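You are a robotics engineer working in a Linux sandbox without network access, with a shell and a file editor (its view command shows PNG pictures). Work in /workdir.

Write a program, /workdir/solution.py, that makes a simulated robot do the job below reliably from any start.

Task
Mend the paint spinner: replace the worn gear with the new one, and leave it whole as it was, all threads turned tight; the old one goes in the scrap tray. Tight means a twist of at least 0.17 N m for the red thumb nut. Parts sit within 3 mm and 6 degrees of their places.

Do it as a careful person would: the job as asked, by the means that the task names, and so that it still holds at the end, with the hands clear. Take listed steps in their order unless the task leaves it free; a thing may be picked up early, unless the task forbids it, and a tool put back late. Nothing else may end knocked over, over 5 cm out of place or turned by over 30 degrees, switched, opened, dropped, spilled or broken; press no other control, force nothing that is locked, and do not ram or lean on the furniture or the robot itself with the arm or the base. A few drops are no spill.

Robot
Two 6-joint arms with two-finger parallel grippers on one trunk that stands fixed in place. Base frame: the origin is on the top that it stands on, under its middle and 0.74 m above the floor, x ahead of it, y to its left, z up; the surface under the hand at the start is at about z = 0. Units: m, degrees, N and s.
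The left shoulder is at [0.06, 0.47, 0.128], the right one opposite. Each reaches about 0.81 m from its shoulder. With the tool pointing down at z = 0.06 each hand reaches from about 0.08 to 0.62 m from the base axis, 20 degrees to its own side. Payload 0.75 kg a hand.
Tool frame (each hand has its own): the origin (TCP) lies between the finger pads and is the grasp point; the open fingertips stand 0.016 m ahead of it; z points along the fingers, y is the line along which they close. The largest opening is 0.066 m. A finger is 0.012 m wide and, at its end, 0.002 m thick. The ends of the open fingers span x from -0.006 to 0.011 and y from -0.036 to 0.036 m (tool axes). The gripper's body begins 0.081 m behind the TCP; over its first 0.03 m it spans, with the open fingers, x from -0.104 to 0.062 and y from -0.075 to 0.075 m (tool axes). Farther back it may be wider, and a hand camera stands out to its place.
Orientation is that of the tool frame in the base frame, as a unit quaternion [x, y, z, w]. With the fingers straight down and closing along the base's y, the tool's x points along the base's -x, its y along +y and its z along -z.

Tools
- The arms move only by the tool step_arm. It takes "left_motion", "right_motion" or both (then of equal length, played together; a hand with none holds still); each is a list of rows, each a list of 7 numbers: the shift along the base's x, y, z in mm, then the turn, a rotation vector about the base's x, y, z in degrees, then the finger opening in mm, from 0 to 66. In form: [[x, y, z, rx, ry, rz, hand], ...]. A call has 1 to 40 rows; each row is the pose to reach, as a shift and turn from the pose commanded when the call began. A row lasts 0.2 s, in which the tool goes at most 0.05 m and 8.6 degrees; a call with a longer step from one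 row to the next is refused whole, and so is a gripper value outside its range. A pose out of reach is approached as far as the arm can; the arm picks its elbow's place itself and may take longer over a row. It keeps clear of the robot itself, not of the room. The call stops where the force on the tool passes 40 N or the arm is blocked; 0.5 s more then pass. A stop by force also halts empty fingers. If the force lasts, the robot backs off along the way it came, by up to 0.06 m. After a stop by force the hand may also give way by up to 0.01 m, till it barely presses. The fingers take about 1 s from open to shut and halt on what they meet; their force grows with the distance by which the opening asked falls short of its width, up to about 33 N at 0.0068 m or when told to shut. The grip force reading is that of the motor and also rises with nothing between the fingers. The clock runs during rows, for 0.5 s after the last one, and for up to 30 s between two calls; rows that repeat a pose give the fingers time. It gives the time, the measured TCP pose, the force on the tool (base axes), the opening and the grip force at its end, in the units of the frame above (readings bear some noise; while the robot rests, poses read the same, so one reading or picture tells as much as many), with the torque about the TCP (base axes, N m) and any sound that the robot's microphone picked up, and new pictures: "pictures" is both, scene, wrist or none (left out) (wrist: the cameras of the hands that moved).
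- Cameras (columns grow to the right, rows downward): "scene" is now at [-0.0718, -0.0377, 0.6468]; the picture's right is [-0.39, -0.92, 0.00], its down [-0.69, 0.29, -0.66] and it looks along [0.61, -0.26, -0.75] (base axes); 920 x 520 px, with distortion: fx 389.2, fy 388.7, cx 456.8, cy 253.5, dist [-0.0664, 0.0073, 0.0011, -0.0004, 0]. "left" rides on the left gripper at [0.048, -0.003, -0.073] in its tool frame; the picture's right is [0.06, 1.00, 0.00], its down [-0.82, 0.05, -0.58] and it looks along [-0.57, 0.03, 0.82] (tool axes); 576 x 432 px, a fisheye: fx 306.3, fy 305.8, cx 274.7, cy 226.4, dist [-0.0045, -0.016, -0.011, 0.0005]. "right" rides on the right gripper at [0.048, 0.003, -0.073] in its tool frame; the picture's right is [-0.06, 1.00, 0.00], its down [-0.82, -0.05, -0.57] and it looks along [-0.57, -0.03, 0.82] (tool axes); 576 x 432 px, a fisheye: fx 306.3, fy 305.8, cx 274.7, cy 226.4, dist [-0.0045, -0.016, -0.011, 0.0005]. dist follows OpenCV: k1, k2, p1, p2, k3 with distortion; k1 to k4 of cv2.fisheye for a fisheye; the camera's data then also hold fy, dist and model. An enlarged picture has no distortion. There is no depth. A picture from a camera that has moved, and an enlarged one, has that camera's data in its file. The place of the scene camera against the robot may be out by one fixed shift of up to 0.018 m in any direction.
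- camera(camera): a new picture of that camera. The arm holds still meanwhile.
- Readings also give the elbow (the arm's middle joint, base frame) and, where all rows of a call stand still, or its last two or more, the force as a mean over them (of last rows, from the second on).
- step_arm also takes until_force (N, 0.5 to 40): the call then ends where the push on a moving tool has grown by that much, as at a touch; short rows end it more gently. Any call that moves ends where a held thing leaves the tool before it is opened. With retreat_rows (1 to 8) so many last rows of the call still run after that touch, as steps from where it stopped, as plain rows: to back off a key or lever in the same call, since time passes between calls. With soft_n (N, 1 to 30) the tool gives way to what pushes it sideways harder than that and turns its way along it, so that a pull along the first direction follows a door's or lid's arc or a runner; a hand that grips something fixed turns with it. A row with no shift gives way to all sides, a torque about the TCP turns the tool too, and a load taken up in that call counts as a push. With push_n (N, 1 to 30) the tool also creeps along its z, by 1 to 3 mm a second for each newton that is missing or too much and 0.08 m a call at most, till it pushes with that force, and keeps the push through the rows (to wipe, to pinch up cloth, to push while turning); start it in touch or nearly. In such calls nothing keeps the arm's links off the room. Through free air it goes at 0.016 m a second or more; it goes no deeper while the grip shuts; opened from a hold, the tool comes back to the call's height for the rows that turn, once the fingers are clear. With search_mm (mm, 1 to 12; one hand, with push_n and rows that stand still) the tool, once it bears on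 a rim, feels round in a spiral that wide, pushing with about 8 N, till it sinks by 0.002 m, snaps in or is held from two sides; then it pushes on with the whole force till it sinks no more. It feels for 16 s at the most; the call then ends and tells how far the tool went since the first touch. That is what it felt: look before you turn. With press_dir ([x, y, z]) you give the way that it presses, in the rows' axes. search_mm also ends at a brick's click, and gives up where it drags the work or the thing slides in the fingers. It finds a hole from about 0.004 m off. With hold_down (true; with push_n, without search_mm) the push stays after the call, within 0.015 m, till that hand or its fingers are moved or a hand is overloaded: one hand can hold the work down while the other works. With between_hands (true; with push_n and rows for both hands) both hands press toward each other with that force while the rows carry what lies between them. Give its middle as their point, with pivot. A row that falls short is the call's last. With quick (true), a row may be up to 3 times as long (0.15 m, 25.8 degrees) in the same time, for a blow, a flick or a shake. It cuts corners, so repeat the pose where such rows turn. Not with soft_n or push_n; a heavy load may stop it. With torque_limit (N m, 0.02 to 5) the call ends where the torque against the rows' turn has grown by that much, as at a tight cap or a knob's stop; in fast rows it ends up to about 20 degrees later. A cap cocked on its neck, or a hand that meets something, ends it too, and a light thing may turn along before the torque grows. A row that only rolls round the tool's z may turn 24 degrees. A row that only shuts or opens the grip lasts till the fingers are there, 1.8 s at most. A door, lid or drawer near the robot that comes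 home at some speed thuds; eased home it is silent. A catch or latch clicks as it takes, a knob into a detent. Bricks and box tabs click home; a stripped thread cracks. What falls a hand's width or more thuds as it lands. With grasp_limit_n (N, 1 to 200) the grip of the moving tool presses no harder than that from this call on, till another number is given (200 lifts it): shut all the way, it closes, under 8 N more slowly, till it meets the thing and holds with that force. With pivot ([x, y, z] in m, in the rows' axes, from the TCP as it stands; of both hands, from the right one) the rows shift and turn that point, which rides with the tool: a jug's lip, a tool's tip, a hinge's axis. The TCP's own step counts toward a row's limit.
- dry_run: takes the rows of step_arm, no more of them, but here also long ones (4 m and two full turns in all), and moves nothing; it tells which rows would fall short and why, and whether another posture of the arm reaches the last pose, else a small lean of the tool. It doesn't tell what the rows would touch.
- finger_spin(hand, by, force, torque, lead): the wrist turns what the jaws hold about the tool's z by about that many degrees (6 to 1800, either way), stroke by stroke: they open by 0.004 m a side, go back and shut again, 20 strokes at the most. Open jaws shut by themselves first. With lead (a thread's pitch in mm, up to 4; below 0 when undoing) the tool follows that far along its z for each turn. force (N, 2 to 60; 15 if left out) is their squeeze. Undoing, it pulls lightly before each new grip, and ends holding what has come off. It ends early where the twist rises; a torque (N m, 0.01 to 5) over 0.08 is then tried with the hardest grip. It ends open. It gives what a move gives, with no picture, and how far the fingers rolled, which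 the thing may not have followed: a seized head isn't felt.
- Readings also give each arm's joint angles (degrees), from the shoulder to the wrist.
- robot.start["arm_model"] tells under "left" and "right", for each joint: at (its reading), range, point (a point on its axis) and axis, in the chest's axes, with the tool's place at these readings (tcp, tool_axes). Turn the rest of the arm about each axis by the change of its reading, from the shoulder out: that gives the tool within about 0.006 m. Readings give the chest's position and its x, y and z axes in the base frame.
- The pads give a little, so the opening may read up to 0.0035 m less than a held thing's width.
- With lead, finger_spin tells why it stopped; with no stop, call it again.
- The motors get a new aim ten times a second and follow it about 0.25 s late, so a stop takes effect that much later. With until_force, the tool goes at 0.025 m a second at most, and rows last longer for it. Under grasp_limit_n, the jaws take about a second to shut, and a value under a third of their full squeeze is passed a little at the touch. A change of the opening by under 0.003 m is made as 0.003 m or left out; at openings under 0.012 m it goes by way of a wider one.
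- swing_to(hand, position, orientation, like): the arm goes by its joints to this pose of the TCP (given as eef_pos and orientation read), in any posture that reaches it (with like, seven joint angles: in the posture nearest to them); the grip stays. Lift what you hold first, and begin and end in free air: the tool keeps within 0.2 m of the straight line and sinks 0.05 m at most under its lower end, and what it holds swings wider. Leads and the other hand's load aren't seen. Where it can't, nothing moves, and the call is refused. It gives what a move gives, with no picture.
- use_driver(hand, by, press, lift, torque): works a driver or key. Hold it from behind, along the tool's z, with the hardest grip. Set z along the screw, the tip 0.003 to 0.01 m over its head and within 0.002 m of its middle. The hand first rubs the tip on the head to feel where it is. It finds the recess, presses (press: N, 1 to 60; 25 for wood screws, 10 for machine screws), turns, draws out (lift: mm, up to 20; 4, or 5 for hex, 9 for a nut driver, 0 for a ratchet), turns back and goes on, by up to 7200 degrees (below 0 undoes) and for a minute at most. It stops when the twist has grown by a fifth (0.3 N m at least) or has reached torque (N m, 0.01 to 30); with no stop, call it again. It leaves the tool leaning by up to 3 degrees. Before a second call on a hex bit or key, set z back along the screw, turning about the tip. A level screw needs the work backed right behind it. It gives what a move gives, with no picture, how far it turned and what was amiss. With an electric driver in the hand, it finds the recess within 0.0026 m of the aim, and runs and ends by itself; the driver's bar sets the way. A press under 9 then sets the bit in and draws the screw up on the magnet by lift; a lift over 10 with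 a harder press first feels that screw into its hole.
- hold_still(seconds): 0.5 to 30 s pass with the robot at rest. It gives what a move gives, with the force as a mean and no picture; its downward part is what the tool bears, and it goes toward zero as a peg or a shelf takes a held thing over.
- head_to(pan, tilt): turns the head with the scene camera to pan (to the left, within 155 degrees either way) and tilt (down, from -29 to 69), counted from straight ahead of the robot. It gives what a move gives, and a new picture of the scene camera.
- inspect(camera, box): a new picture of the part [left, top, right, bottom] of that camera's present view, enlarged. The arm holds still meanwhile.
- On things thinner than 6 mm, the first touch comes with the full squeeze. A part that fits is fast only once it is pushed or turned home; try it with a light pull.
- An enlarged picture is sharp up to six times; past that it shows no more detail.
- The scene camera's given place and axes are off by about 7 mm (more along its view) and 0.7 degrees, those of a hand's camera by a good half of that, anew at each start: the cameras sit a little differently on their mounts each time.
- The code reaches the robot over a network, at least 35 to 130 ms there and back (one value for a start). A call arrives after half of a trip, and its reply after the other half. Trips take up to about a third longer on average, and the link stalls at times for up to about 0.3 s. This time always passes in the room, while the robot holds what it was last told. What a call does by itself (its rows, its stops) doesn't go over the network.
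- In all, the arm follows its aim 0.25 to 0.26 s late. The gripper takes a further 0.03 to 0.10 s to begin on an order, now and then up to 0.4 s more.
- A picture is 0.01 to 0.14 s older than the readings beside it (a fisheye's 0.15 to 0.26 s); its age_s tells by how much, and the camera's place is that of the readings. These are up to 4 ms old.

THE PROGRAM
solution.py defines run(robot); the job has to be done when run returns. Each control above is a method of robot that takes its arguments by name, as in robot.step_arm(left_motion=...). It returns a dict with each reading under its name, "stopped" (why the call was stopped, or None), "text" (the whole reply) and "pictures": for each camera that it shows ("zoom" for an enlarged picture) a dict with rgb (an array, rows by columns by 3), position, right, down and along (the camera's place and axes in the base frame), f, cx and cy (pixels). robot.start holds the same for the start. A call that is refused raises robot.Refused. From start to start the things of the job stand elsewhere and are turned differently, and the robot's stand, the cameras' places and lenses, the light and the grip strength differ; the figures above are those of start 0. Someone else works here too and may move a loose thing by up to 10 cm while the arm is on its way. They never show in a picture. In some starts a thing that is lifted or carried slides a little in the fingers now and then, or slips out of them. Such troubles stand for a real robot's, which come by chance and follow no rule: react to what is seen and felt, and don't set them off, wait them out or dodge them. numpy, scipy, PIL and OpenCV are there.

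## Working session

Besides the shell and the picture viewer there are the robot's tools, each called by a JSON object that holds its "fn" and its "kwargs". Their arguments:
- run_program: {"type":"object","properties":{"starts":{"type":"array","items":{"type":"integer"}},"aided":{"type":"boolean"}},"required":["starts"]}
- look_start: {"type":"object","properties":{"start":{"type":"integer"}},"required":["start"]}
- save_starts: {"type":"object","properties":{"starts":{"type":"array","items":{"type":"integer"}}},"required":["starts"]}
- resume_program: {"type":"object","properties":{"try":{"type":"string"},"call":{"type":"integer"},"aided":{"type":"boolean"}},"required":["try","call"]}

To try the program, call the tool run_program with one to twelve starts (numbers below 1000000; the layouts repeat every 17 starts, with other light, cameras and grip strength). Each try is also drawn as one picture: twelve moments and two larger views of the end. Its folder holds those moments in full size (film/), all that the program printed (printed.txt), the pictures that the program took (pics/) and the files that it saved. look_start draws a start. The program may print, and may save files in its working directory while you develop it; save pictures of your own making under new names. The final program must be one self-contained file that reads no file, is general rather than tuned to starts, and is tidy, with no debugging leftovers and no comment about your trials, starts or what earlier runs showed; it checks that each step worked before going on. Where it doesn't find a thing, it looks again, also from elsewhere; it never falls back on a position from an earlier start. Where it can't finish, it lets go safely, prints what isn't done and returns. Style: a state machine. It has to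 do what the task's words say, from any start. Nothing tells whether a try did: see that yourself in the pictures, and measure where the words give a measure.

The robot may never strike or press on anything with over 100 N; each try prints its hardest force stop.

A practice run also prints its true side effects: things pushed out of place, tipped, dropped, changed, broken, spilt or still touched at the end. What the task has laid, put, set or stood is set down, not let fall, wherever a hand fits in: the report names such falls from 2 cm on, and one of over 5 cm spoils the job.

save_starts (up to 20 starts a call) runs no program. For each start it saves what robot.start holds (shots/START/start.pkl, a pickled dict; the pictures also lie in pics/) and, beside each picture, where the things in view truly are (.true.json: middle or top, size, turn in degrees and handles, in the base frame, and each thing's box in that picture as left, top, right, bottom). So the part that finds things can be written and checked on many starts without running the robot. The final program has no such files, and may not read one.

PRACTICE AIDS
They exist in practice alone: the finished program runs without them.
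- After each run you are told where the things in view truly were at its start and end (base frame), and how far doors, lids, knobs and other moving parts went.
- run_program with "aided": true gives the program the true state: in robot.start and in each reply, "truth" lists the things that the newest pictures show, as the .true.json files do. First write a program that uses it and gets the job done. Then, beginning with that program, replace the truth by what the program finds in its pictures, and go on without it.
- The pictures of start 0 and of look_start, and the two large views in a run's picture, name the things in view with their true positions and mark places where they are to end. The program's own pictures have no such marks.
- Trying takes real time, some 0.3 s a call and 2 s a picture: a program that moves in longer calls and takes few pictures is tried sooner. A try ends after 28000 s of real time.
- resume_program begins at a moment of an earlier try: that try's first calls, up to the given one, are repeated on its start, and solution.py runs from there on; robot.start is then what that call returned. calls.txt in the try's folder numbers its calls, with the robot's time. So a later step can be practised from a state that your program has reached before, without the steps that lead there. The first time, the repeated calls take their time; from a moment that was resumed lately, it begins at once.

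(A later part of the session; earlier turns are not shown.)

```bash
cd /workdir && cat src/b_shapes.py src/c_view.py
```

```text
# --------------------------------------------------------------------------------------- shapes
# A shape is a table of edge points: place, outward normal, wall (the point shows only where its
# wall faces the camera) and tone (how the colour inside differs from the colour outside).

ANY, LIGHT, DARK = (0, 0, 0), (.5, .5, .5), (-.5, -.5, -.5)
COOL, WARM, RED = (-1, 0, 1), (1, 0, -1), (1, -1, 0)


def circle(radius, z, tone, centre=(0, 0), count=None, wall=0):
    count = count or int(np.clip(radius * 6, 16, 160))
    a = np.arange(count) * 2 * np.pi / count
    normal = np.stack([np.cos(a), np.sin(a), 0 * a], 1)
    return np.c_[normal * radius + [*centre, z], normal, np.full(count, wall), np.tile(tone, (count, 1))]


def polygon(corners, z, tone, step=2.):
    corners, rows = np.array(corners, float), []
    for a, b in zip(corners, np.roll(corners, -1, 0)):
        along, count = (b - a) / norm(b - a), max(1, round(norm(b - a) / step))
        rows += [[*(a + (b - a) * (k + .5) / count), z, along[1], -along[0], 0, 0, *tone] for k in range(count)]
    return np.array(rows)


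def box(x0, y0, x1, y1, z, tone, step=2.):
    return polygon([(x0, y0), (x1, y0), (x1, y1), (x0, y1)], z, tone, step)


def teeth(count, tip, root, tip_width, root_width, z, tone):
    profile = (root, -root_width), (tip, -tip_width), (tip, tip_width), (root, root_width)
    polar = [(r, 2 * np.pi * k / count + w / 2 / r) for k in range(count) for r, w in profile]
    return polygon([(r * np.cos(a), r * np.sin(a)) for r, a in polar], z, tone, 9)


def join(*shapes):
    return np.vstack(shapes)


def battery_band(x, y, green_side):
    a = np.radians(span(40, 8))
    return np.c_[0 * a + x, y + 7 * np.sin(a), 24.3 + 7 * np.cos(a),
                 np.tile([-green_side, 0, 0, 0, -1, 1, 0], (len(a), 1))]


def compound_gear(tone):
    return dict(rough=join(circle(21, 5.2, tone, count=40), circle(2.7, 21, DARK)),
                fine=join(teeth(42, 22, 20, .94, 2.1, 5.2, tone), circle(2.72, 21, DARK, count=40)),
                radius=22, height=21, period=360 / 42, grain=.25,
                width=14, tips=8, seat=(34, 17.3), pin=45.5, leeway=.6)


@dataclass(eq=False)
class Thing:
    """Something on the table. Its frame stands at the middle of its underside."""
    name: str
    rough: np.ndarray       # smooth outline, for finding it
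    fine: np.ndarray        # all its edges, for measuring it
    radius: float
    height: float
    rims: tuple = ()        # further edges, which help to measure it but not to tell its turn
    period: float = 360     # the turn after which it looks the same
    grain: float = .6       # the blur at which its fine edges still show
    round: bool = True      # whether the rough outline is the same at every turn
    stretch: float = 0      # half the length of its straight middle, if it is oblong
    warmest: float = 9      # how much redder than blue its face may look
    width: float = 0        # the opening that holds it
    tips: float = 0         # the height of the fingertips when they hold it
    aside: float = 2.5      # its place along the tool's x when it is held
    seat: tuple = (0, 0)    # x and z of its place in the spinner's base
    pin: float = 82.1       # the height of the pin's tip that it goes over
    leeway: float = 1.      # how well it has to be centred over that tip

    def discs(self, T):
        """The middles and radii of discs that cover its ground at the pose T, with that of fingers round it."""
        return [(apply(T, (x, 0, 0))[:2], max(25, self.radius - self.stretch)) for x in {-self.stretch, 0, self.stretch}]

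    def hull(self, T, margin=0.):
        """Points that enclose it at the pose T."""
        rim = circle(self.radius, 0, ANY, count=24) if self.round else self.rough
        rim = rim[:, :2] + margin * rim[:, 3:5]
        return apply(T, [(x, y, z) for x, y in rim for z in (0, self.rough[0, 2])])


BASE = Thing('spinner', join(circle(79.85, 32.1, COOL, count=48), circle(77, 32.1, DARK, count=48)),
             join(box(-30.2, -66.1, 30.2, -37, 20.9, ANY), battery_band(9.8, -44.5, -1), battery_band(-9.8, -59, 1),
                  *[join(circle(5.5, 40.5, ANY, (x, 0), 24), circle(1.55, 49.8, LIGHT, (x, 0))) for x in (-65, 65)]),
             radius=80, height=85,
             rims=(circle(79.85, 32.1, COOL), circle(77, 32.1, DARK), circle(77, 15.5, LIGHT, wall=-1)))
NUT = Thing('red nut', join(circle(12.2, 14, RED, count=32), circle(3.2, 14, DARK)),
            join(teeth(36, 12.5, 11.83, .61, 1.4, 14, RED), circle(3.23, 14, DARK, count=40)),
            radius=13, height=14, period=10, grain=.2, width=24, tips=3, aside=0, seat=(0, 70.5), leeway=.5)
DOTS = [(r * np.cos(2 * np.pi * k / count), r * np.sin(2 * np.pi * k / count))
        for r, count in ((40, 12), (56, 12), (70, 24)) for k in range(count)]
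PLATTER = Thing('platter', circle(79.5, 6, (-.6, .3, 1), count=64),
                join(*[circle(1.62, 6, DARK, dot, 8) for dot in DOTS]),
                radius=80, height=20, period=30, grain=.7, width=31.5, tips=8.5, seat=(0, 50.5), leeway=.8)
BRIDGE = Thing('bridge', box(-73, -14, 73, 14, 10, WARM, 6),
               join(box(-73, -14, 73, 14, 10, (1, .2, -.6)),
                    *[circle(r, 10, (-1, 0, 0), (x, 0), 24)
                      for x, r in ((-65, 3.17), (-34, 2.77), (0, 4.2), (34, 2.77), (65, 3.17))]),
               radius=75, height=10, period=180, round=False, stretch=50, width=27.5, tips=1.5, seat=(0, 40.5))
BLACK = Thing('black gear', circle(26, 4.9, DARK, count=48),
              join(teeth(52, 27, 25.2, .97, 2.06, 4.9, ANY), circle(4.2, 15, ANY, count=40)),
              radius=27, height=15, period=360 / 52, grain=.25, width=18.5, tips=6.5, seat=(0, 24.2))
WORN = Thing('worn gear', **compound_gear((.6, .8, -.6)))
NEW = Thing('new gear', **compound_gear((.2, .5, .8)), warmest=.65)
TRAY_RIM = box(-54, -54, 54, 54, 26, RED, 8)
TRAY = Thing('scrap tray', TRAY_RIM, TRAY_RIM, radius=72, height=26, period=90, grain=1.5, round=False)
BOARD_RIM = box(-150, -380, 150, 380, 8, DARK, 30)

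# The outline of the wide open fingertips as the hand's camera sees it, in the tool's frame.
FINGER_TIP = polygon([(-10.5, 37.1), (-1.5, 33), (8.8, 33.1), (4.6, 47)], 16, DARK, 1.)[:35]
FINGER_TIPS = join(FINGER_TIP, FINGER_TIP * [1, -1, 1, 1, -1, 1, 1, 1, 1, 1])


def finger_hulls(opening):
    """Points in the tool's frame that enclose each finger."""
    corners = (-3, -.7, 17), (9.5, -.7, 17), (9.5, 3.5, 17), (24, -.7, -18), (23, 12, -18), (-11.5, -.5, -50), (10, 25, -50)
    return [[(x, side * (opening / 2 + y), z) for x, y, z in corners] for side in (-1, 1)]


# --------------------------------------------------------------------------------------- vision

class View:
    """A picture with its camera, in which shapes are sought and fitted by their edges."""

    def __init__(self, picture):
        self.rgb = picture['rgb']
        self.pose = frame([picture[k] for k in ('right', 'down', 'along')], picture['position'])
        self.focal = np.array([picture['f'], picture.get('fy', picture['f'])])
        self.centre = np.array([picture['cx'], picture['cy']])
        self.model, self.dist = picture.get('model'), picture.get('dist')
        self.size = np.array(self.rgb.shape[1::-1])
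        self.log = np.log(self.rgb.astype(np.float32) + 25)
        self.hidden = np.zeros(self.rgb.shape[:2], np.uint8)

    def project(self, points):
        p = apply(inv(self.pose), points)
        xy = p[..., :2] / np.maximum(p[..., 2:], 1)
        if self.dist is not None:
            r = np.hypot(xy[..., :1], xy[..., 1:]) + 1e-9
            if self.model == 'fisheye':
                t = np.arctan(r)
                xy = xy * t / r * np.polyval([*self.dist[::-1], 1], t * t)
            else:
                xy = xy * np.polyval([self.dist[1], self.dist[0], 1], r * r)
        return xy * self.focal + self.centre

    def scale(self, point):
        """Pixels for each mm at this point."""
        return self.focal[0] / norm(point - self.pose[:3, 3])

    def hide(self, points):
        """Leaves out what lies behind the hull of these points."""
        hull = cv2.convexHull(np.clip(self.project(points), -2e4, 2e4).astype(np.int32))
        cv2.fillConvexPoly(self.hidden, hull, 1)

    def shows(self, uv):
        inside = ((uv > 3) & (uv < self.size - 4)).all(-1)
        col, row = np.moveaxis(np.clip(np.rint(uv), 0, self.size - 1).astype(int), -1, 0)
        return inside & (self.hidden[row, col] == 0), row, col

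    def warmth(self, points):
        """How much redder than blue the picture is at these points."""
        seen, row, col = self.shows(self.project(points))
        return np.median(self.log[row, col][seen] @ WARM) if seen.any() else 0

    def trace(self, T, shape):
        """A shape's points in space and in the picture, their normals there, and which face the camera."""
        points, outward = apply(T, shape[:, :3]), shape[:, 3:6] @ T[:3, :3].T
        uv = self.project(points)
        along = self.project(points + .05 * np.cross(T[:3, 2], outward)) - uv
        normal = along[:, ::-1] * [1, -1] / (norm(along, axis=1)[:, None] + 1e-12)
        normal *= np.sign(((self.project(points + .05 * outward) - uv) * normal).sum(1))[:, None]
        sight = self.pose[:3, 3] - points
        facing = shape[:, 6] * (outward * sight).sum(1) >= .15 * norm(sight, axis=1) * abs(shape[:, 6])
        return points, uv, normal, facing

    @staticmethod
    def response(change, tone):
        """How strongly a change of colour across an edge agrees with the edge's tone."""
        return np.where(tone.any(-1), (change * tone).sum(-1), .5 * norm(change, axis=-1))

    def seek(self, poses, shifts, shape, blur, contrast=.1):
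        """Scores the shape at every pose under every shift; blur is in mm. Gives a table of poses by shifts."""
        sigma = max(.8, blur * self.scale(poses[0][:3, 3]))
        smooth = cv2.GaussianBlur(self.log, (0, 0), sigma) * (-2.5 * sigma)
        d_row, d_col = np.gradient(smooth, axis=(0, 1))
        table = np.zeros((len(poses), len(shifts)))
        for i, T in enumerate(poses):
            points, _, normal, facing = self.trace(T, shape)
            points, normal, tone = points[facing], normal[facing].astype(np.float32), shape[facing, 7:]
            for k in range(0, len(shifts), 2000):
                seen, row, col = self.shows(self.project(points + shifts[k:k + 2000, None]))
                value = self.response(d_col[row, col] * normal[:, :1] + d_row[row, col] * normal[:, 1:], tone)
                votes = (seen * value / (abs(value) + contrast)).sum(1)
                table[i, k:k + 2000] = votes / np.maximum(seen.sum(1), .4 * len(points))
        return table

    def peaks(self, poses, shifts, shape, blur, count=1, apart=3.):
        """The best scored poses that lie well apart, with their scores."""
        table = self.seek(poses, shifts, shape, blur)
        scores, out = table.max(0), []
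        for _ in range(count):
            k = scores.argmax()
            out.append((moved(poses[table[:, k].argmax()], shifts[k]), scores[k]))
            scores[norm((shifts - shifts[k])[:, :2], axis=1) < apart] = -1
        return out

    def edges(self, T, shape, reach):
        """Looks for each point's edge within reach pixels. Gives the points, edges, normals, offsets and weights."""
        _, uv, normal, facing = self.trace(T, shape)
        keep = facing & self.shows(uv)[0]
        shape, uv, normal = shape[keep], uv[keep], normal[keep]
        if not keep.any():
            return shape[:, :3], uv, normal, np.zeros(0), np.zeros(0)
        steps = span(reach + 1, .5)
        grid = (uv[:, None] + normal[:, None] * steps[:, None]).astype(np.float32)
        profile = cv2.remap(cv2.GaussianBlur(self.log, (0, 0), .8), grid[..., 0], grid[..., 1], cv2.INTER_CUBIC,
                            borderMode=cv2.BORDER_REPLICATE)
        value = self.response(profile[:, :-2] - profile[:, 2:], shape[:, None, 7:])
        before, here, after = value[:, :-2], value[:, 1:-1], value[:, 2:]
        merit = (here > before) * (here >= after) * here * np.exp(-(steps[2:-2] / reach) ** 2)
        at = np.arange(len(uv)), merit.argmax(1)
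        found, peak = merit[at] > 0, here[at]
        bend = np.minimum(before[at] - 2 * peak + after[at], -1e-9)
        offset = found * (steps[2:-2][at[1]] + .25 * (before[at] - after[at]) / bend)
        return shape[:, :3], uv + normal * offset[:, None], normal, offset, found * peak ** 2 / (peak ** 2 + .02 ** 2)

    def fit(self, T, shape, doubt, reaches=(1., .7, .5, .4, .3)):
        """Refines the pose T, which may be off by doubt (three shifts, three turns); reaches are in mm."""
        twist, pixels = np.zeros(6), self.scale(T[:3, 3])
        for reach in np.maximum(np.array(reaches) * pixels, 1.5):
            points, uv, normal, _, weight = self.edges(T @ pose(*twist), shape, reach)

            def misses(v):
                return ((self.project(apply(T @ pose(*v), points)) - uv) * normal).sum(1)

            for _ in range(4):
                miss = misses(twist)
                slopes = np.stack([(misses(twist + .01 * e) - miss) / .01 for e in np.eye(6)], 1)
                weighted = slopes.T * weight / (1 + (4 * miss / reach) ** 2)
                twist -= np.linalg.solve(weighted @ slopes + np.diag(np.power(doubt, -2.)),
                                         weighted @ miss + twist / np.square(doubt))
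        return T @ pose(*twist)

    def match(self, T, shape):
        """The share of the shape's visible points that lie on an edge."""
        within = max(.7, .15 * self.scale(T[:3, 3]))
        _, _, _, offset, weight = self.edges(T, shape, 3 * within)
        return (weight * (abs(offset) < within)).sum() / max(len(offset), .3 * len(shape))


def level_grid(half, step):
    return np.array([(x, y, 0) for x, y in product(span(half, step), repeat=2)], float)


def locate(view, thing, guesses, spread, least=.52):
    """Measures a thing that lies within spread mm of one of the guesses. None if it isn't there."""
    def shifts(T, half, step, depth, depth_step):
        ray = (T[:3, 3] - view.pose[:3, 3]) / norm(T[:3, 3] - view.pose[:3, 3])
        return (level_grid(half, step)[:, None] + span(depth, depth_step)[:, None] * ray).reshape(-1, 3)

    def turned(T, half, arc):
        return [T @ pose(rz=a) for a in span(min(half, thing.period / 2), np.degrees(arc / thing.radius))]

    def starts():
        """Ever bolder first guesses, each with how far its turn may be off."""
        yield guesses[0], 5
        for (half, swivel), guess in product([(8, 15), (spread, 180)][:1 + (spread > 8)], guesses):
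            poses = [guess] if thing.round else turned(guess, swivel, 4)
            places = shifts(guess, half, 1.5 if thing.round else 2.5, .7 * half, 5)
            for T, _ in view.peaks(poses, places, thing.rough, 1.5, 3):
                T = view.fit(T, thing.rough, [3, 3, 3] + [thing.radius / 40] * 3, (3, 2, 1.5))
                yield T, swivel if thing.round else 2

    best, step = (0, None), 1.25 * thing.grain
    edges = join(thing.fine, *thing.rims)
    telling = thing.fine if spread > 8 else edges
    for T, swivel in starts():
        poses = turned(T, swivel, 1.5 * thing.grain)
        nearby = shifts(T, min(4 * step, 2.5), step, 4, max(1, 2 * step)) if len(poses) < 100 else level_grid(step, step)
        (T, _), = view.peaks(poses, nearby, telling[::3 if len(telling) > 350 else 1], thing.grain)
        T = view.fit(T, edges, [3] * 6, thing.grain * np.array([3, 3, 2, 2, 1.5, 1, 1]))
        if view.warmth(apply(T, thing.rough[:, :3] * [.7, .7, 1])) < thing.warmest:
            best = max(best, (view.match(T, telling), T), key=lambda entry: entry[0])
        if best[0] > .7:
            break
    return best[1] if best[0] >= least else None


def spot(view, thing, middle, half, count=3):
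    """The likeliest poses of a thing that stands within half mm of the middle, from an overview."""
    turns = [0] if thing.round else span(thing.period / 2, np.degrees(6 / thing.radius))
    step = 2.5 if thing.round else 4
    outline = thing.rough[norm(thing.rough[:, :2], axis=1) > 5]
    found = view.peaks([middle @ pose(rz=a) for a in turns], level_grid(half, step), outline[::1 + len(outline) // 40],
                       min(step, thing.radius / 8 + .3), count, apart=thing.radius)
    return [T for T, score in found if score > .4]
```

```bash
cd /workdir && cat src/d_arm.py
```

```text
# ------------------------------------------------------------------------------------------ arm

class Setback(Exception):
    """A step did not work out."""


class Arm:
    """One arm with its camera. The joints sag and stick, so each command leads the wanted pose by that much."""

    JOINTS = [0, 1, 3, 4, 5, 6]
    SHAKE = np.array([.7, 1.1, .9, .5, .6, .8])
    HAND = 200          # from the wrist to the TCP
    STRETCH = 565       # the farthest that the wrist is sent from the shoulder
    FOLD = 195          # the nearest that the wrist is sent to the shoulder's upright axis

    def __init__(self, robot, side):
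        start, model = robot.start, robot.start['arm_model'][side]
        chest = frame(start['chest axes'], start['chest position'])
        self.robot, self.side = robot, side
        self.zero = np.array(model['at'])[self.JOINTS]
        self.points = apply(chest, 1000 * np.array(model['point'])[self.JOINTS])
        self.axes = np.array(model['axis'])[self.JOINTS] @ chest[:3, :3].T
        self.home = chest @ frame(model['tool_axes'], model['tcp'])
        self.shoulder = self.points[1]
        self.offset = np.zeros(6)       # how far the joints truly stand from their readings
        self.read(start)
        self.goal = self.command = self.pose
        self.goal_joints, self.slack, self.trim = self.joints, np.zeros(6), np.zeros(6)
        self.opening = 66
        self.lens = View(start['pictures'][side])
        self.mount = self.true_mount = inv(self.pose) @ self.lens.pose

    # kinematics

    def forward(self, joints):
        """The tool's pose at these joint angles, and how it changes with each of them."""
        T, points, axes = np.eye(4), [], []
        turns = Rotation.from_rotvec(self.axes * (joints - self.zero)[:, None], degrees=True).as_matrix()
        for point, axis, turn in zip(self.points, self.axes, turns):
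            points.append(apply(T, point))
            axes.append(T[:3, :3] @ axis)
            T = T @ np.block([[turn, (point - turn @ point)[:, None]], [np.eye(4)[3]]])
        T = T @ self.home
        return T, np.c_[np.radians(np.cross(axes, T[:3, 3] - points)), axes].T

    def inverse(self, T, seed=None):
        """The joint angles for a pose, with the elbow up."""
        waist = self.bearing(T)
        joints = np.array([waist, 20, 80, 0, 80, wrap(waist + 180 - heading(T[:3, 0]))] if seed is None else seed)
        for _ in range(40):
            here, slopes = self.forward(joints)
            miss = gap(T, here)
            if abs(miss).max() < 1e-3:
                break
            change = np.linalg.solve(slopes.T @ slopes + 1e-3 * np.eye(6), slopes.T @ miss)
            joints = joints + change * min(1, 15 / abs(change).max())
        return joints

    def bearing(self, T):
        return heading(T[:3, 3] - self.shoulder)

    def reach(self, T):
        return norm((T[:3, 3] - self.shoulder)[:2])

    def swung(self, T, rise):
        """The pose that the shoulder alone makes of T in raising it by so much."""
        turn = np.cross(T[:3, 3] - self.shoulder, [0, 0, 1]) * np.degrees(rise / self.reach(T) ** 2)
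        return pose(*self.shoulder, *turn) @ pose(*-self.shoulder) @ T

    def leaned(self, T):
        """T with the fingers leaning outward or inward as far as it takes to reach it."""
        axis = np.cross(T[:3, 3] - self.shoulder, UP) / self.reach(T)
        for lean in sorted(span(50, 1), key=abs):
            L = moved(T, turn=axis * lean)
            wrist = apply(L, [0, 0, -self.HAND]) - self.shoulder
            if norm(wrist) < self.STRETCH and norm(wrist[:2]) > self.FOLD:
                return L
        raise Setback('a place is out of reach')

    # commands

    def note(self, reading, seed):
        self.joints = self.inverse(reading, seed) + self.offset
        self.pose = self.forward(self.joints)[0]

    def read(self, reply):
        side = self.side
        self.note(frame(Rotation.from_quat(reply[f'{side}_orientation']).as_matrix().T, reply[f'{side}_eef_pos']),
                  np.array(reply[f'{side}_joint angles'])[self.JOINTS])
        self.width = 1000 * reply[f'{side}_width']
        self.twist = -self.pose[:3, 2] @ reply[f'{side}_wrist_torque']

    def lead(self, shake=0):
        """The command that brings the joints to their goal against sag and friction."""
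        reach = self.reach(self.goal) / 1000
        sag = np.array([0, 3.1 * reach - .35, .55, 0, 0, 0]) - self.trim
        friction = np.array([.28, 1.7 * reach, .5, .17, .22, .35])
        return self.forward(self.goal_joints - self.offset - sag + friction * self.slack + shake)[0]

    def aim(self, joints):
        self.slack = np.clip(self.slack + (joints - self.goal_joints) / .12, -1, 1)
        self.goal_joints, self.goal = joints, self.forward(joints)[0]
        return self.lead()

    def path(self, T, step):
        """The commands for a way to T that curves round the shoulder, in rows of at most step mm."""
        first, last = self.goal_joints, self.inverse(T)
        start, end = (np.array([self.bearing(P), self.reach(P), P[2, 3]]) for P in (self.goal, T))
        length = norm((end - start) * [np.radians(max(start[1], end[1])), 1, 1])
        turn = max(norm(gap(T, self.goal)[3:]), abs((last - first) @ [-1, 0, 0, 0, 0, 1]))
        count, commands = int(np.ceil(max(length / step, turn / 6.5, 1))), []
        for share in np.arange(1, count + 1) / count:
            bearing, reach, height = start + share * (end - start)
            between = self.forward(first + share * (last - first))[0]
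            between[:3, 3] = apply(pose(*self.shoulder[:2], rz=bearing), [reach, 0, height])
            commands.append(self.aim(self.inverse(between, self.goal_joints)))
        return commands

    def call(self, control, **arguments):
        """Runs a control. If that is refused or cut short, the next move sets out from where the arm stands."""
        try:
            reply = control(**arguments)
            self.read(reply)
            trouble = reply['stopped'] or norm(gap(self.pose, self.command)[:3]) > 60 and 'the arm fell short'
        except self.robot.Refused as refusal:
            trouble = f'refused: {refusal}'
        if trouble:
            self.aim(self.joints)
            self.command = self.forward(self.joints - self.offset)[0]
            raise Setback(trouble)

    def play(self, rows, **options):
        motion = [[*map(float, row), float(self.opening)] for row in rows]
        self.call(self.robot.step_arm, **{f'{self.side}_motion': motion}, **options)

    def send(self, commands, **options):
        if len(commands) > 24:
            self.send(commands[:-24], **options)
        rows, self.command = [gap(C, self.command) for C in commands[-24:]], commands[-1]
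        self.play(rows, **options)

    # moves

    def swing(self, T):
        """Goes to T by the joints, which also sets the tracked command anew."""
        self.command = self.aim(self.inverse(T))
        self.call(self.robot.swing_to, hand=self.side, position=(self.command[:3, 3] / 1000).tolist(),
                  orientation=Rotation.from_matrix(self.command[:3, :3]).as_quat().tolist(),
                  like=np.insert(self.goal_joints, 2, 0).tolist())

    def move(self, *poses, step=35):
        """Goes through the poses and comes to rest without straining against the joints' friction."""
        commands = [C for T in poses for C in self.path(T, step)]
        self.slack[:] = 0
        self.send(commands + [commands[-1], self.lead()])

    def press(self, T, step=4):
        """Goes toward T and keeps pushing if something is in the way."""
        self.send(self.path(T, step))

    def sink(self, height, step=4):
        """Presses down to this height by the shoulder alone, so that no other joint starts to slip."""
        self.press(self.swung(self.goal, height - self.goal[2, 3]), step)

    def relax(self):
        """Stays where the tool is, pushing on nothing."""
        self.aim(self.joints)
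        self.slack[:] = 0
        self.send([self.lead()])

    def settle(self, T, step=25):
        """Goes to T and shakes the joints loose, so that they come to rest in the middle of their friction."""
        commands = self.path(T, step)
        self.slack[:] = 0
        self.send(commands + [self.lead(self.SHAKE * (1 - .08 * k) * (-1) ** k) for k in range(10)] + [self.lead()])
        self.trim = np.clip(self.trim + .6 * np.clip(self.goal_joints - self.joints, -.6, .6), -2, 2)

    def roll(self, to, advance=0., **options):
        """Turns the last joint alone to this angle, while the tool advances along its axis."""
        first, by = self.command, to - self.goal_joints[5]
        shares = np.linspace(0, 1, int(np.ceil(abs(by) / 24 + .01)) + 1)[1:]
        self.goal, self.command = (T @ pose(z=advance, rz=by) for T in (self.goal, first))
        self.goal_joints = self.inverse(self.goal, [*self.goal_joints[:5], to])
        self.play([np.r_[first[:3, 2] * advance, first[:3, 2] * by] * share for share in shares], **options)

    def grip(self, opening, force=20):
        self.opening = opening
        self.send([self.command], grasp_limit_n=force)

    # camera

    def calibrate(self, sights):
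        """Fits the wrist's offsets and the camera's mount to sights of one level thing: (joints, pose in the camera)."""
        def places(v):
            return [self.forward(joints + np.r_[0, 0, 0, v[:3]])[0] @ pose(*v[3:9]) @ self.true_mount @ seen
                    for joints, seen in sights]

        def misses(v):
            level = pose(*v[9:12], rz=v[12])
            return np.concatenate([v[:9] / [2, 2, 3, 5, 5, .1, .6, .6, .6],
                                   *[gap(T, level) / np.repeat([.15, .06], 3) for T in places(v)]])

        first = places(np.zeros(9))[0]
        best = least_squares(misses, np.r_[np.zeros(9), first[:3, 3], heading(first[:3, 0])]).x
        self.true_mount = pose(*best[3:9]) @ self.true_mount
        self.offset[3:] += best[:3]
        self.aim(self.joints + np.r_[0, 0, 0, best[:3]])
        view = self.look(apply(self.pose, [(0, -46, 16), (0, 46, 16)]))
        view.hidden[:] = 0
        shifts = np.array(list(product(span(1.5, .5), span(1, .5), span(20, .5)))) @ self.pose[:3, :3].T
        (fingers, _), = view.peaks([self.pose], shifts, FINGER_TIPS, .4)
        fingers = inv(self.pose) @ view.fit(fingers, FINGER_TIPS, [.3, .3, 3, .05, .05, .05])
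        self.true_mount = pose(z=-fingers[2, 3]) @ self.true_mount

    def look(self, points=None):
        """A view from the hand: enlarged round these points, or whole."""
        if points is None:
            view = View(self.robot.camera(camera=self.side)['pictures'][self.side])
        else:
            self.lens.pose = self.pose @ self.true_mount
            uv = self.lens.project(points)
            half = np.clip(np.ptp(uv, axis=0).max() / 2, 50, 200)
            middle = np.clip((uv.min(0) + uv.max(0)) / 2, half, self.lens.size - half)
            box = np.r_[middle - half, middle + half].astype(int).tolist()
            view = View(self.robot.inspect(camera=self.side, box=box)['pictures']['zoom'])
        self.note(view.pose @ inv(self.mount), self.joints)
        view.pose = self.pose @ self.true_mount
        for hull in finger_hulls(self.width):
            view.hide(apply(self.pose, hull))
        return view
```

```bash
cd /workdir && cat src/e_job.py
```

```text
# ------------------------------------------------------------------------------------------ job

class State(Enum):
    SURVEY = auto()
    CALIBRATE = auto()
    DRAW_NEAR = auto()
    UNSCREW = auto()
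    PICK = auto()
    PARK = auto()
    SCRAP = auto()
    FIT = auto()
    SCREW_ON = auto()
    TIGHTEN = auto()
    PUT_BACK = auto()
    LEAVE = auto()
    RECOVER = auto()
    GIVE_UP = auto()
    DONE = auto()


class Job:
    """The state machine. Each state is a method that checks its own result and returns the next state."""

    WORK_REACH = 515    # the farthest from the shoulder that the hand works upright over the spinner
    STROKE = 160        # how far the last joint turns either way on the nut
    THREAD = 6          # the length of the nut's thread, with a pitch of 1
    TIGHT = .17         # the least twist in N m that counts as tight
    CLEAR = 127         # how high over the board the tool travels
    PATIENCE = 14       # how many setbacks it puts up with
    POLE = (-40, 0)     # the robot's own neck

    def __init__(self, robot):
        self.robot, self.arm = robot, Arm(robot, 'right')
        self.plan = [(NUT, State.PARK), (PLATTER, State.PARK), (BRIDGE, State.PARK), (BLACK, State.PARK),
                     (WORN, State.SCRAP), (NEW, State.FIT), (BLACK, State.FIT), (BRIDGE, State.FIT),
                     (PLATTER, State.FIT), (NUT, State.FIT)]
        self.mounted = {WORN, BLACK, BRIDGE, PLATTER, NUT}
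        self.place = {}             # where each loose thing was last seen
        self.held = None            # the thing in the hand
        self.hold = None            # its pose in the tool's frame
        self.board = None
        self.origin = None          # where the spinner belongs
        self.scene_shift = np.zeros(3)
        self.level = 8              # the height of the board's top
        self.failed = None          # the state of the last setback
        self.retried = False        # whether the held part has been tried twice in this grip

    def run(self):
        state, setbacks = State.SURVEY, 0
        while state is not State.DONE:
            try:
                state = getattr(self, state.name.lower())()
            except (Setback, self.robot.Refused) as setback:
                print(f'{state.name}: {setback}')
                setbacks += 1
                self.failed = self.failed if state is State.RECOVER else state
                state = State.RECOVER if setbacks <= self.PATIENCE else State.GIVE_UP

    # states

    def survey(self):
        """Gets both arms out of the way and finds the things from the head."""
        Arm(self.robot, 'left').swing(down(250, 330, 220, 150))
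        self.arm.swing(self.rest())
        for pan, tilt in (-15, 60), (-35, 55), (5, 55):
            view = self.overview(pan, tilt)
            found = {thing: spot(view, thing, pose(330, -150, z), 300) for thing, z in ((PLATTER, 58), (NEW, 8), (TRAY, 8))}
            (self.board, score), = view.peaks([pose(340, -70, rz=a) for a in span(8, 1)], level_grid(140, 4), BOARD_RIM, 3)
            if all(found.values()) and score > .4:
                self.place = {thing: poses[0] for thing, poses in found.items()}
                return State.CALIBRATE
        raise Setback('the things are not all in sight')

    def calibrate(self):
        """Finds how the hand and its camera truly stand, from several views of the platter."""
        arm, expected, sights = self.arm, self.place[PLATTER], []
        over = self.above(self.grasp_pose(PLATTER, self.find(PLATTER)))
        for roll, side in (-120, 0), (120, 0), (0, 45), (0, -45):
            arm.roll(roll)
            arm.move(over @ pose(abs(side) / 2, side, rz=roll))
            view = arm.look(PLATTER.hull(self.place[PLATTER], 15))
            sights.append((arm.joints, inv(view.pose) @ self.measure(PLATTER, self.place[PLATTER], view=view, spread=25)))
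        arm.move(over)
        arm.calibrate(sights)
        platter = self.find(PLATTER)
        self.origin, self.level = platter[:2, 3].copy(), platter[2, 3] - PLATTER.seat[1]
        shift = (platter - expected)[:3, 3] * [1, 1, 0]
        if norm(shift) < 40:
            self.scene_shift = shift
            self.board, self.place[NEW], self.place[TRAY] = (moved(T, shift) for T in (self.board, self.place[NEW], self.place[TRAY]))
        return State.DRAW_NEAR

    def draw_near(self):
        """Slides the spinner over the board to where the hand can work on it upright."""
        here = self.find_spinner()
        if self.arm.reach(here) <= self.WORK_REACH:
            return State.UNSCREW
        places = here[:2, 3] + level_grid(200, 5)[:, :2]
        room = [self.over_board(places) - 10, self.WORK_REACH + 70 - norm(places - self.arm.shoulder[:2], axis=1)]
        for thing, share in product((NEW, TRAY), (.5, 1)):
            between = here[:2, 3] + share * (places - here[:2, 3])
            room.append(norm(between - self.place[thing][:2, 3], axis=1) - thing.radius - 25)
        self.slide(places[np.argmax(np.minimum(np.min(room, 0), 95) - .05 * norm(places - here[:2, 3], axis=1))])
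        return State.DRAW_NEAR

    def unscrew(self):
        """Turns the nut back, stroke by stroke, until it rests loose on the spindle."""
        arm = self.arm
        self.reach_for_nut(self.STROKE)
        rise = self.nut_rise()
        for _ in range(12):
            self.close_on(NUT, 25)
            arm.roll(-self.STROKE, -self.STROKE / 180)
            arm.grip(NUT.width + 10)
            arm.roll(self.STROKE if rise < self.THREAD - .6 else 0)
            if rise >= self.THREAD - .6:
                self.rise()
                return State.PICK
            rise = self.nut_rise()
        raise Setback('the nut does not come loose')

    def pick(self):
        """Takes the next part off the spinner or from the table."""
        (thing, then), arm = self.plan[0], self.arm
        if thing in self.mounted:
            self.find_spinner()
            self.place[thing] = self.seat(thing)
        elif not self.on_spinner(self.place[thing]):
            self.find_spinner()
        self.reach_for(thing, self.grasp_pose(thing, self.find(thing)), 1.2)
        self.close_on(thing)
        self.held, self.hold, self.retried = thing, inv(arm.pose) @ self.place[thing], False
        if thing is self.marker:
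            self.place.setdefault(BASE, self.place[PLATTER] @ pose(z=-PLATTER.seat[1]))
        self.mounted.discard(thing)
        self.rise(5 if self.on_spinner(self.place[thing]) else 12)
        self.check_hold()
        return then

    def park(self):
        """Lays the part on a free spot."""
        thing = self.held
        self.lay_down(self.free_place(thing))
        self.measure(thing, self.place[thing])
        return self.next_part()

    def scrap(self):
        """Lays the worn gear in the middle of the tray."""
        tray = self.find(TRAY)
        self.lay_down(pose(*tray[:3, 3] + 4 * UP, rz=self.arm.bearing(tray) + 180))
        gear, tray = (self.measure(thing, self.place[thing]) for thing in (WORN, TRAY))
        if abs((inv(tray) @ gear)[:2, 3]).max() > 32:
            raise Setback('the worn gear is not in the tray')
        return self.next_part()

    def fit(self):
        """Threads the part over its pin and takes it down to its seat."""
        thing, arm = self.held, self.arm
        loose = pose(z=self.THREAD * (thing is NUT))

        def entry():
            self.check_hold()
            if thing is not PLATTER:
                self.measure(self.marker, self.place[self.marker])
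            return self.seat(thing) @ pose(z=thing.pin - thing.seat[1]) @ inv(self.hold)

        if self.retried and thing is not PLATTER:
            self.find_spinner()
        self.travel(self.seat(thing) @ inv(self.hold))
        tip = entry()
        if angle(self.hold[:3, 2], -UP) > 10:
            return self.regrip()
        tip = self.home_in(tip, entry, 8, thing.leeway, 0 if thing.round else thing.radius)
        arm.sink(tip[2, 3] - 7)
        if arm.pose[2, 3] > tip[2, 3] - 4:
            arm.sink(tip[2, 3] - 11)
        self.check_hold()
        part = inv(self.seat(thing)) @ arm.pose @ self.hold
        if part[2, 3] + thing.seat[1] > thing.pin - 2.5 or angle(part[:3, 2], UP) > 8:
            raise Setback(f'the {thing.name} missed its pin')
        self.bed(self.seat(thing) @ loose)
        self.let_go()
        if thing is not PLATTER:
            self.measure(self.marker, self.place[self.marker])
        seat = self.seat(thing) @ loose
        self.mounted.add(thing)
        off = inv(seat) @ self.measure(thing, seat)
        if norm(off[:3, 3]) > 2.5 or angle(off[:3, 2], UP) > 4:
            raise Setback(f'the {thing.name} does not sit right')
        return self.next_part()

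    def screw_on(self):
        """Runs the nut down in whole strokes, for as long as none of them can reach the end of the thread."""
        arm = self.arm
        self.reach_for_nut(-self.STROKE)
        for _ in range(9):
            rise = self.nut_rise()
            if rise < 2.2:
                return State.TIGHTEN
            push = 3 * (rise > self.THREAD - 1)
            self.close_on(NUT, 8)
            arm.roll(self.STROKE, push + self.STROKE / 180, torque_limit=.15)
            arm.grip(NUT.width + 10)
            arm.roll(-self.STROKE, -push)
        raise Setback('the nut does not run down')

    def tighten(self):
        """Turns the nut on by a few degrees at a time until the twist, less the wrist's friction, is ample."""
        arm, twists = self.arm, [.1] * 9
        self.reach_for_nut(-self.STROKE)
        for _ in range(4):
            self.close_on(NUT, 28)
            turn = 3
            while arm.goal_joints[5] < self.STROKE:
                arm.roll(arm.goal_joints[5] + turn, turn / 360)
                twists.append(arm.twist)
                strain = np.array(twists) - np.median(twists)
                if strain[-3:].min() > 1.4 * self.TIGHT or strain[-8:].min() > 1.1 * self.TIGHT:
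                    self.let_go()
                    if self.nut_rise() > 1.2:
                        raise Setback('the nut has stuck short of the platter')
                    print(f'The nut has taken a twist of {strain[-3:].mean():.2f} N m.')
                    return State.PUT_BACK
                turn = 12 if strain[-1] < .1 else 3
            arm.grip(NUT.width + 10)
            arm.roll(-self.STROKE)
        raise Setback('the nut does not get tight')

    def put_back(self):
        """Slides the spinner back to where it stood."""
        if norm(self.find_spinner()[:2, 3] - self.origin) < 18:
            return State.LEAVE
        self.slide(self.origin)
        return State.PUT_BACK

    def leave(self):
        self.rise()
        self.arm.move(self.rest())
        print('The spinner is mended.')
        return State.DONE

    def recover(self):
        """Gets the hand clear after a setback, and tells which state to go on with."""
        arm = self.arm
        if self.held and arm.width < self.held.width - 4:
            self.note_loss()
        if self.held:
            self.rise(5)
        else:
            self.let_go()
        arm.swing(arm.goal)
        if not self.held:
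            return State.PICK if self.failed in (State.PARK, State.SCRAP, State.FIT) else self.failed
        if self.failed is State.FIT and self.retried:
            return self.regrip()
        self.retried = True
        return self.plan[0][1]

    def give_up(self):
        """Sets down what the hand holds, gets clear and tells what is left to do."""
        with suppress(Setback, self.robot.Refused):
            if self.held and self.arm.width > self.held.width - 4:
                self.lay_down(self.free_place(self.held))
            self.let_go()
            self.arm.move(self.rest())
        left = [f'{then.name.lower()} the {thing.name}' for thing, then in self.plan]
        left += ['tighten the nut'] * (self.failed not in (State.PUT_BACK, State.LEAVE))
        if self.origin is not None and norm(self.place[self.marker][:2, 3] - self.origin) > 18:
            left += ['put the spinner back']
        print('Not done: ' + ', '.join(left or ['move the hand clear']) + '.')
        return State.DONE

    # the spinner

    @property
    def marker(self):
        """The thing that shows where the spinner is."""
        return PLATTER if PLATTER in self.mounted else BASE

    def find_spinner(self):
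        """Measures the spinner. If someone else has moved it, it belongs where they put it."""
        last = self.place[self.marker]
        jump = (self.find(self.marker) - last)[:2, 3]
        if norm(jump) > 30:
            self.origin += jump
        return self.place[self.marker]

    def on_spinner(self, T):
        return norm((T - self.place[self.marker])[:2, 3]) < BASE.radius

    def seat(self, thing):
        """The thing's place in the spinner."""
        return self.place[self.marker] @ pose(thing.seat[0], 0, thing.seat[1] - self.marker.seat[1])

    def nut_rise(self):
        """How far the nut stands above the platter's hub."""
        platter = self.measure(PLATTER, self.place[PLATTER])
        return (inv(platter) @ self.measure(NUT, self.place[NUT]))[2, 3] - PLATTER.height

    def reach_for_nut(self, roll):
        """Brings the open fingers round the nut on its spindle, with the last joint at this roll."""
        self.find_spinner()
        self.reach_for(NUT, self.grasp_pose(NUT, self.measure(NUT, self.seat(NUT), spread=12), roll), .8)

    def slide(self, to):
        """Slides the whole spinner by the platter's hub."""
        arm, here = self.arm, self.place[PLATTER]
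        shift = np.r_[to - here[:2, 3], 0]
        far = max(here, moved(here, shift), key=arm.reach)
        self.reach_for(PLATTER, moved(self.grasp_pose(PLATTER, far), (here - far)[:3, 3] + [0, 0, 2]), 2.5)
        self.close_on(PLATTER, 25)
        self.hold = inv(arm.pose) @ self.place[PLATTER]
        for _ in range(5):
            left = to - (arm.pose @ self.hold)[:2, 3]
            if norm(left) < 8:
                break
            arm.press(moved(arm.goal, [*left, 0]), step=8)
        self.place[PLATTER] = arm.pose @ self.hold
        self.let_go()
        if norm(to - self.place[PLATTER][:2, 3]) > 14:
            raise Setback('the spinner does not slide')

    # finding

    def measure(self, thing, *guesses, view=None, spread=8):
        """Measures a thing near one of the guesses with the hand's camera, and notes its place."""
        view = view or self.arm.look(thing.hull(guesses[0], spread))
        if self.held not in (None, thing):
            view.hide(self.held.hull(self.arm.pose @ self.hold, 2))
        T = locate(view, thing, guesses, spread)
        if T is None:
            raise Setback(f'the {thing.name} is not where it should be')
        self.place[thing] = T
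        return T

    def find(self, thing):
        """Brings the hand over a thing and measures it, looking around for it if need be."""
        for guess in self.guesses(thing):
            if self.arm.reach(guess) < 680:
                self.travel(self.grasp_pose(thing, guess))
                with suppress(Setback):
                    return self.measure(thing, guess, spread=30)
        raise Setback(f'the {thing.name} is nowhere to be seen')

    def guesses(self, thing):
        """Where the thing may be: its last place, then what the head sees, then what the hand sees from high up."""
        arm, last = self.arm, self.place[thing]
        yield last
        heights = [last[2, 3], self.level][:1 + (last[2, 3] > self.level + 12)]
        middles = [pose(*last[:2, 3], height, rz=heading(last[:3, 0])) for height in heights]
        arm.move(self.rest())
        x, y = last[:2, 3] - self.POLE
        view = self.overview(heading([x, y]), min(65, heading([np.hypot(x, y), 650])))
        for middle in middles:
            yield from spot(view, thing, middle, 200)
        for yaw in arm.bearing(last) + np.array([180, 90, 270]):
            self.rise()
            arm.move(arm.leaned(down(*last[:2, 3], 230, yaw) @ pose(x=90)))
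            view = arm.look()
            for middle in middles:
                yield from spot(view, thing, middle, 160, count=2)

    def overview(self, pan, tilt):
        view = View(self.robot.head_to(pan=float(pan), tilt=float(tilt))['pictures']['scene'])
        view.pose = moved(view.pose, self.scene_shift)
        return view

    def over_board(self, places):
        """How far inside the board's rim these places lie."""
        local = apply(inv(self.board), np.c_[places, np.zeros(len(places))])
        return (abs(BOARD_RIM[:, :2]).max(0) - abs(local[:, :2])).min(1)

    def free_place(self, thing):
        """A flat spot near the spinner with room for the thing, and none that a big part will need."""
        places, shoulder = level_grid(400, 10)[:, :2] + [250, -150], self.arm.shoulder[:2]
        on_board = self.over_board(places) > 0
        detour = norm(places - self.place[self.marker][:2, 3], axis=1)
        taken = [disc for other, T in self.place.items() if other is not thing for disc in other.discs(T)]
        taken += [(self.POLE, 70), (shoulder, 110)]

        def merit(part, yaw):
            room = [norm(places - shoulder, axis=1) - 190, 520 - norm(places - shoulder, axis=1)]
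            for offset, radius in part.discs(pose(rz=yaw)):
                at = places + offset
                room += [np.where(on_board, 35 + self.over_board(at), 15 - self.over_board(at)) - radius,
                         at[:, 0] + 70 - radius, 500 - at[:, 0] - radius, at[:, 1] + 590 - radius]
                room += [norm(at - middle, axis=1) - size - radius for middle, size in taken]
            return np.minimum(np.min(room, 0), 40) - .03 * detour

        for part in [big for big in (PLATTER, BRIDGE) if big in self.mounted] + [thing]:
            yaw = max(-90, 180, key=lambda turn: merit(part, turn).max())
            best = merit(part, yaw).argmax()
            T = pose(*places[best], self.level - 8 * (not on_board[best]), rz=yaw)
            taken += part.discs(T)
        return T

    # handling

    def rest(self):
        return down(*self.arm.shoulder[:2] + [230, 10], 230, 180)

    def grasp_pose(self, thing, T, roll=0):
        """The tool's pose that holds the thing at T: along the thing's x, or with the last joint at this roll."""
        arm = self.arm
        pads = T @ pose(z=thing.tips + 4)
        if thing in (PLATTER, NUT) or thing.period < 180 and not self.on_spinner(T):
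            pads = facing(pads, arm.bearing(T) + 180 - roll)
        pads = raised(arm.leaned(raised(pads @ pose(rx=180), 30)), -30)
        return pads @ pose(-thing.aside, 0, -12)

    def above(self, T):
        return self.arm.leaned(T @ pose(z=min(0, T[2, 3] - self.level - self.CLEAR)))

    def rise(self, step=20):
        way = self.level + self.CLEAR - self.arm.goal[2, 3]
        if way > 10:
            self.arm.move(self.arm.leaned(raised(self.arm.goal, way)), step=step)

    def travel(self, T):
        """Goes over everything to a pose above T."""
        self.rise()
        self.arm.move(self.above(T))

    def home_in(self, T, look_again, height, leeway, lever=0):
        """Comes to rest where the shoulder alone will lower the tool into T, which look_again measures anew."""
        arm = self.arm

        def miss():
            off = gap(T, arm.swung(arm.pose, T[2, 3] - arm.pose[2, 3]))
            return max(norm(off[:2]) + lever * np.radians(abs(off[5])) / 2, norm(off[3:5]) * leeway)

        for attempt in range(16):
            arm.settle(arm.swung(T, height))
            enough = leeway * (1 + attempt / 15)
            if attempt == 0 or miss() < enough:
                T = look_again()
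                if miss() < enough:
                    return T
        raise Setback('the hand does not come to rest on its mark')

    def reach_for(self, thing, G, leeway):
        """Brings the open fingers round the thing, into the pose G."""
        arm = self.arm
        offset = inv(self.place[thing]) @ G
        arm.opening = thing.width + 22
        self.travel(G)
        G = self.home_in(G, lambda: self.measure(thing, self.place[thing]) @ offset, thing.height - thing.tips + 6, leeway)
        arm.sink(G[2, 3] + 1, step=6)
        for _ in range(3):
            if G[2, 3] + 1 < arm.pose[2, 3] < arm.goal[2, 3] + 7:
                arm.sink(arm.goal[2, 3] + G[2, 3] - arm.pose[2, 3])
        if arm.pose[2, 3] > G[2, 3] + 3:
            raise Setback(f'the fingers do not get round the {thing.name}')
        arm.relax()

    def close_on(self, thing, force=20):
        self.arm.grip(0, force)
        if not -3 < self.arm.width - thing.width < 2:
            raise Setback(f'the fingers have not got the {thing.name}')

    def feel_hold(self):
        if self.arm.width < self.held.width - 4:
            raise Setback(f'the {self.held.name} has slipped out')

    def note_loss(self):
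        """Notes where the thing that has slipped out will have come down."""
        thing, T = self.held, self.arm.pose @ self.hold
        fallen = pose(*T[:2, 3], self.level, rz=heading(T[:3, 0]))
        self.place[thing], self.held = self.seat(thing) if self.on_spinner(T) else fallen, None

    def check_hold(self):
        """Measures how the thing sits in the fingers; it may have tipped about the line between them."""
        thing, arm = self.held, self.arm
        self.feel_hold()
        last, pads = self.place[thing], pose(2.5, 0, 12)
        tipped = [arm.pose @ pads @ pose(ry=pitch) @ inv(pads) @ self.hold for pitch in (0, 9, -9, 18, -18, 27, -27)]
        hold = inv(arm.pose) @ self.measure(thing, *tipped)
        turn = heading(hold[:3, 0])
        self.place[thing], self.hold = last, hold @ pose(rz=turn - wrap(turn, thing.period))

    def bed(self, seat):
        """Takes the held part down its pin, rocking it where teeth or posts hold it up."""
        thing, arm = self.held, self.arm
        before, stalls = np.inf, 0
        while stalls < 6:
            height = (inv(seat) @ arm.pose @ self.hold)[2, 3]
            stalls = stalls + 1 if height > before - 1.5 else 0
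            if height < (2.5 if stalls else .5):
                return
            rock = np.degrees(2 / thing.radius) * (-1) ** stalls * (stalls > 0)
            arm.press(seat @ pose(z=max(height - 10, -5), rz=rock) @ inv(self.hold))
            before = min(before, height)
        raise Setback(f'the {thing.name} does not come down on its seat')

    def lay_down(self, place):
        """Carries the held thing to this place and lowers it until it is borne."""
        thing, arm = self.held, self.arm
        self.travel(place @ inv(self.hold))
        with suppress(Setback):
            self.check_hold()
        self.feel_hold()
        T = place @ inv(self.hold)
        arm.move(raised(T, 9))
        for height in range(5, -22, -3):
            before = arm.pose[2, 3]
            arm.press(raised(T, height))
            if before - arm.pose[2, 3] < 1.3 and arm.pose[2, 3] - arm.goal[2, 3] > 3.5:
                return self.let_go()
        raise Setback(f'nothing bears the {thing.name}')

    def let_go(self):
        arm = self.arm
        arm.relax()
        if self.held:
            self.place[self.held], self.held = arm.pose @ self.hold, None
        arm.grip(min(66, arm.width + 22))
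        self.rise()

    def regrip(self):
        """Has the held part laid down and taken afresh."""
        self.plan.insert(0, (self.held, State.PARK))
        return State.PARK

    def next_part(self):
        self.plan.pop(0)
        return State.PICK if self.plan else State.SCREW_ON


def run(robot):
    Job(robot).run()
```

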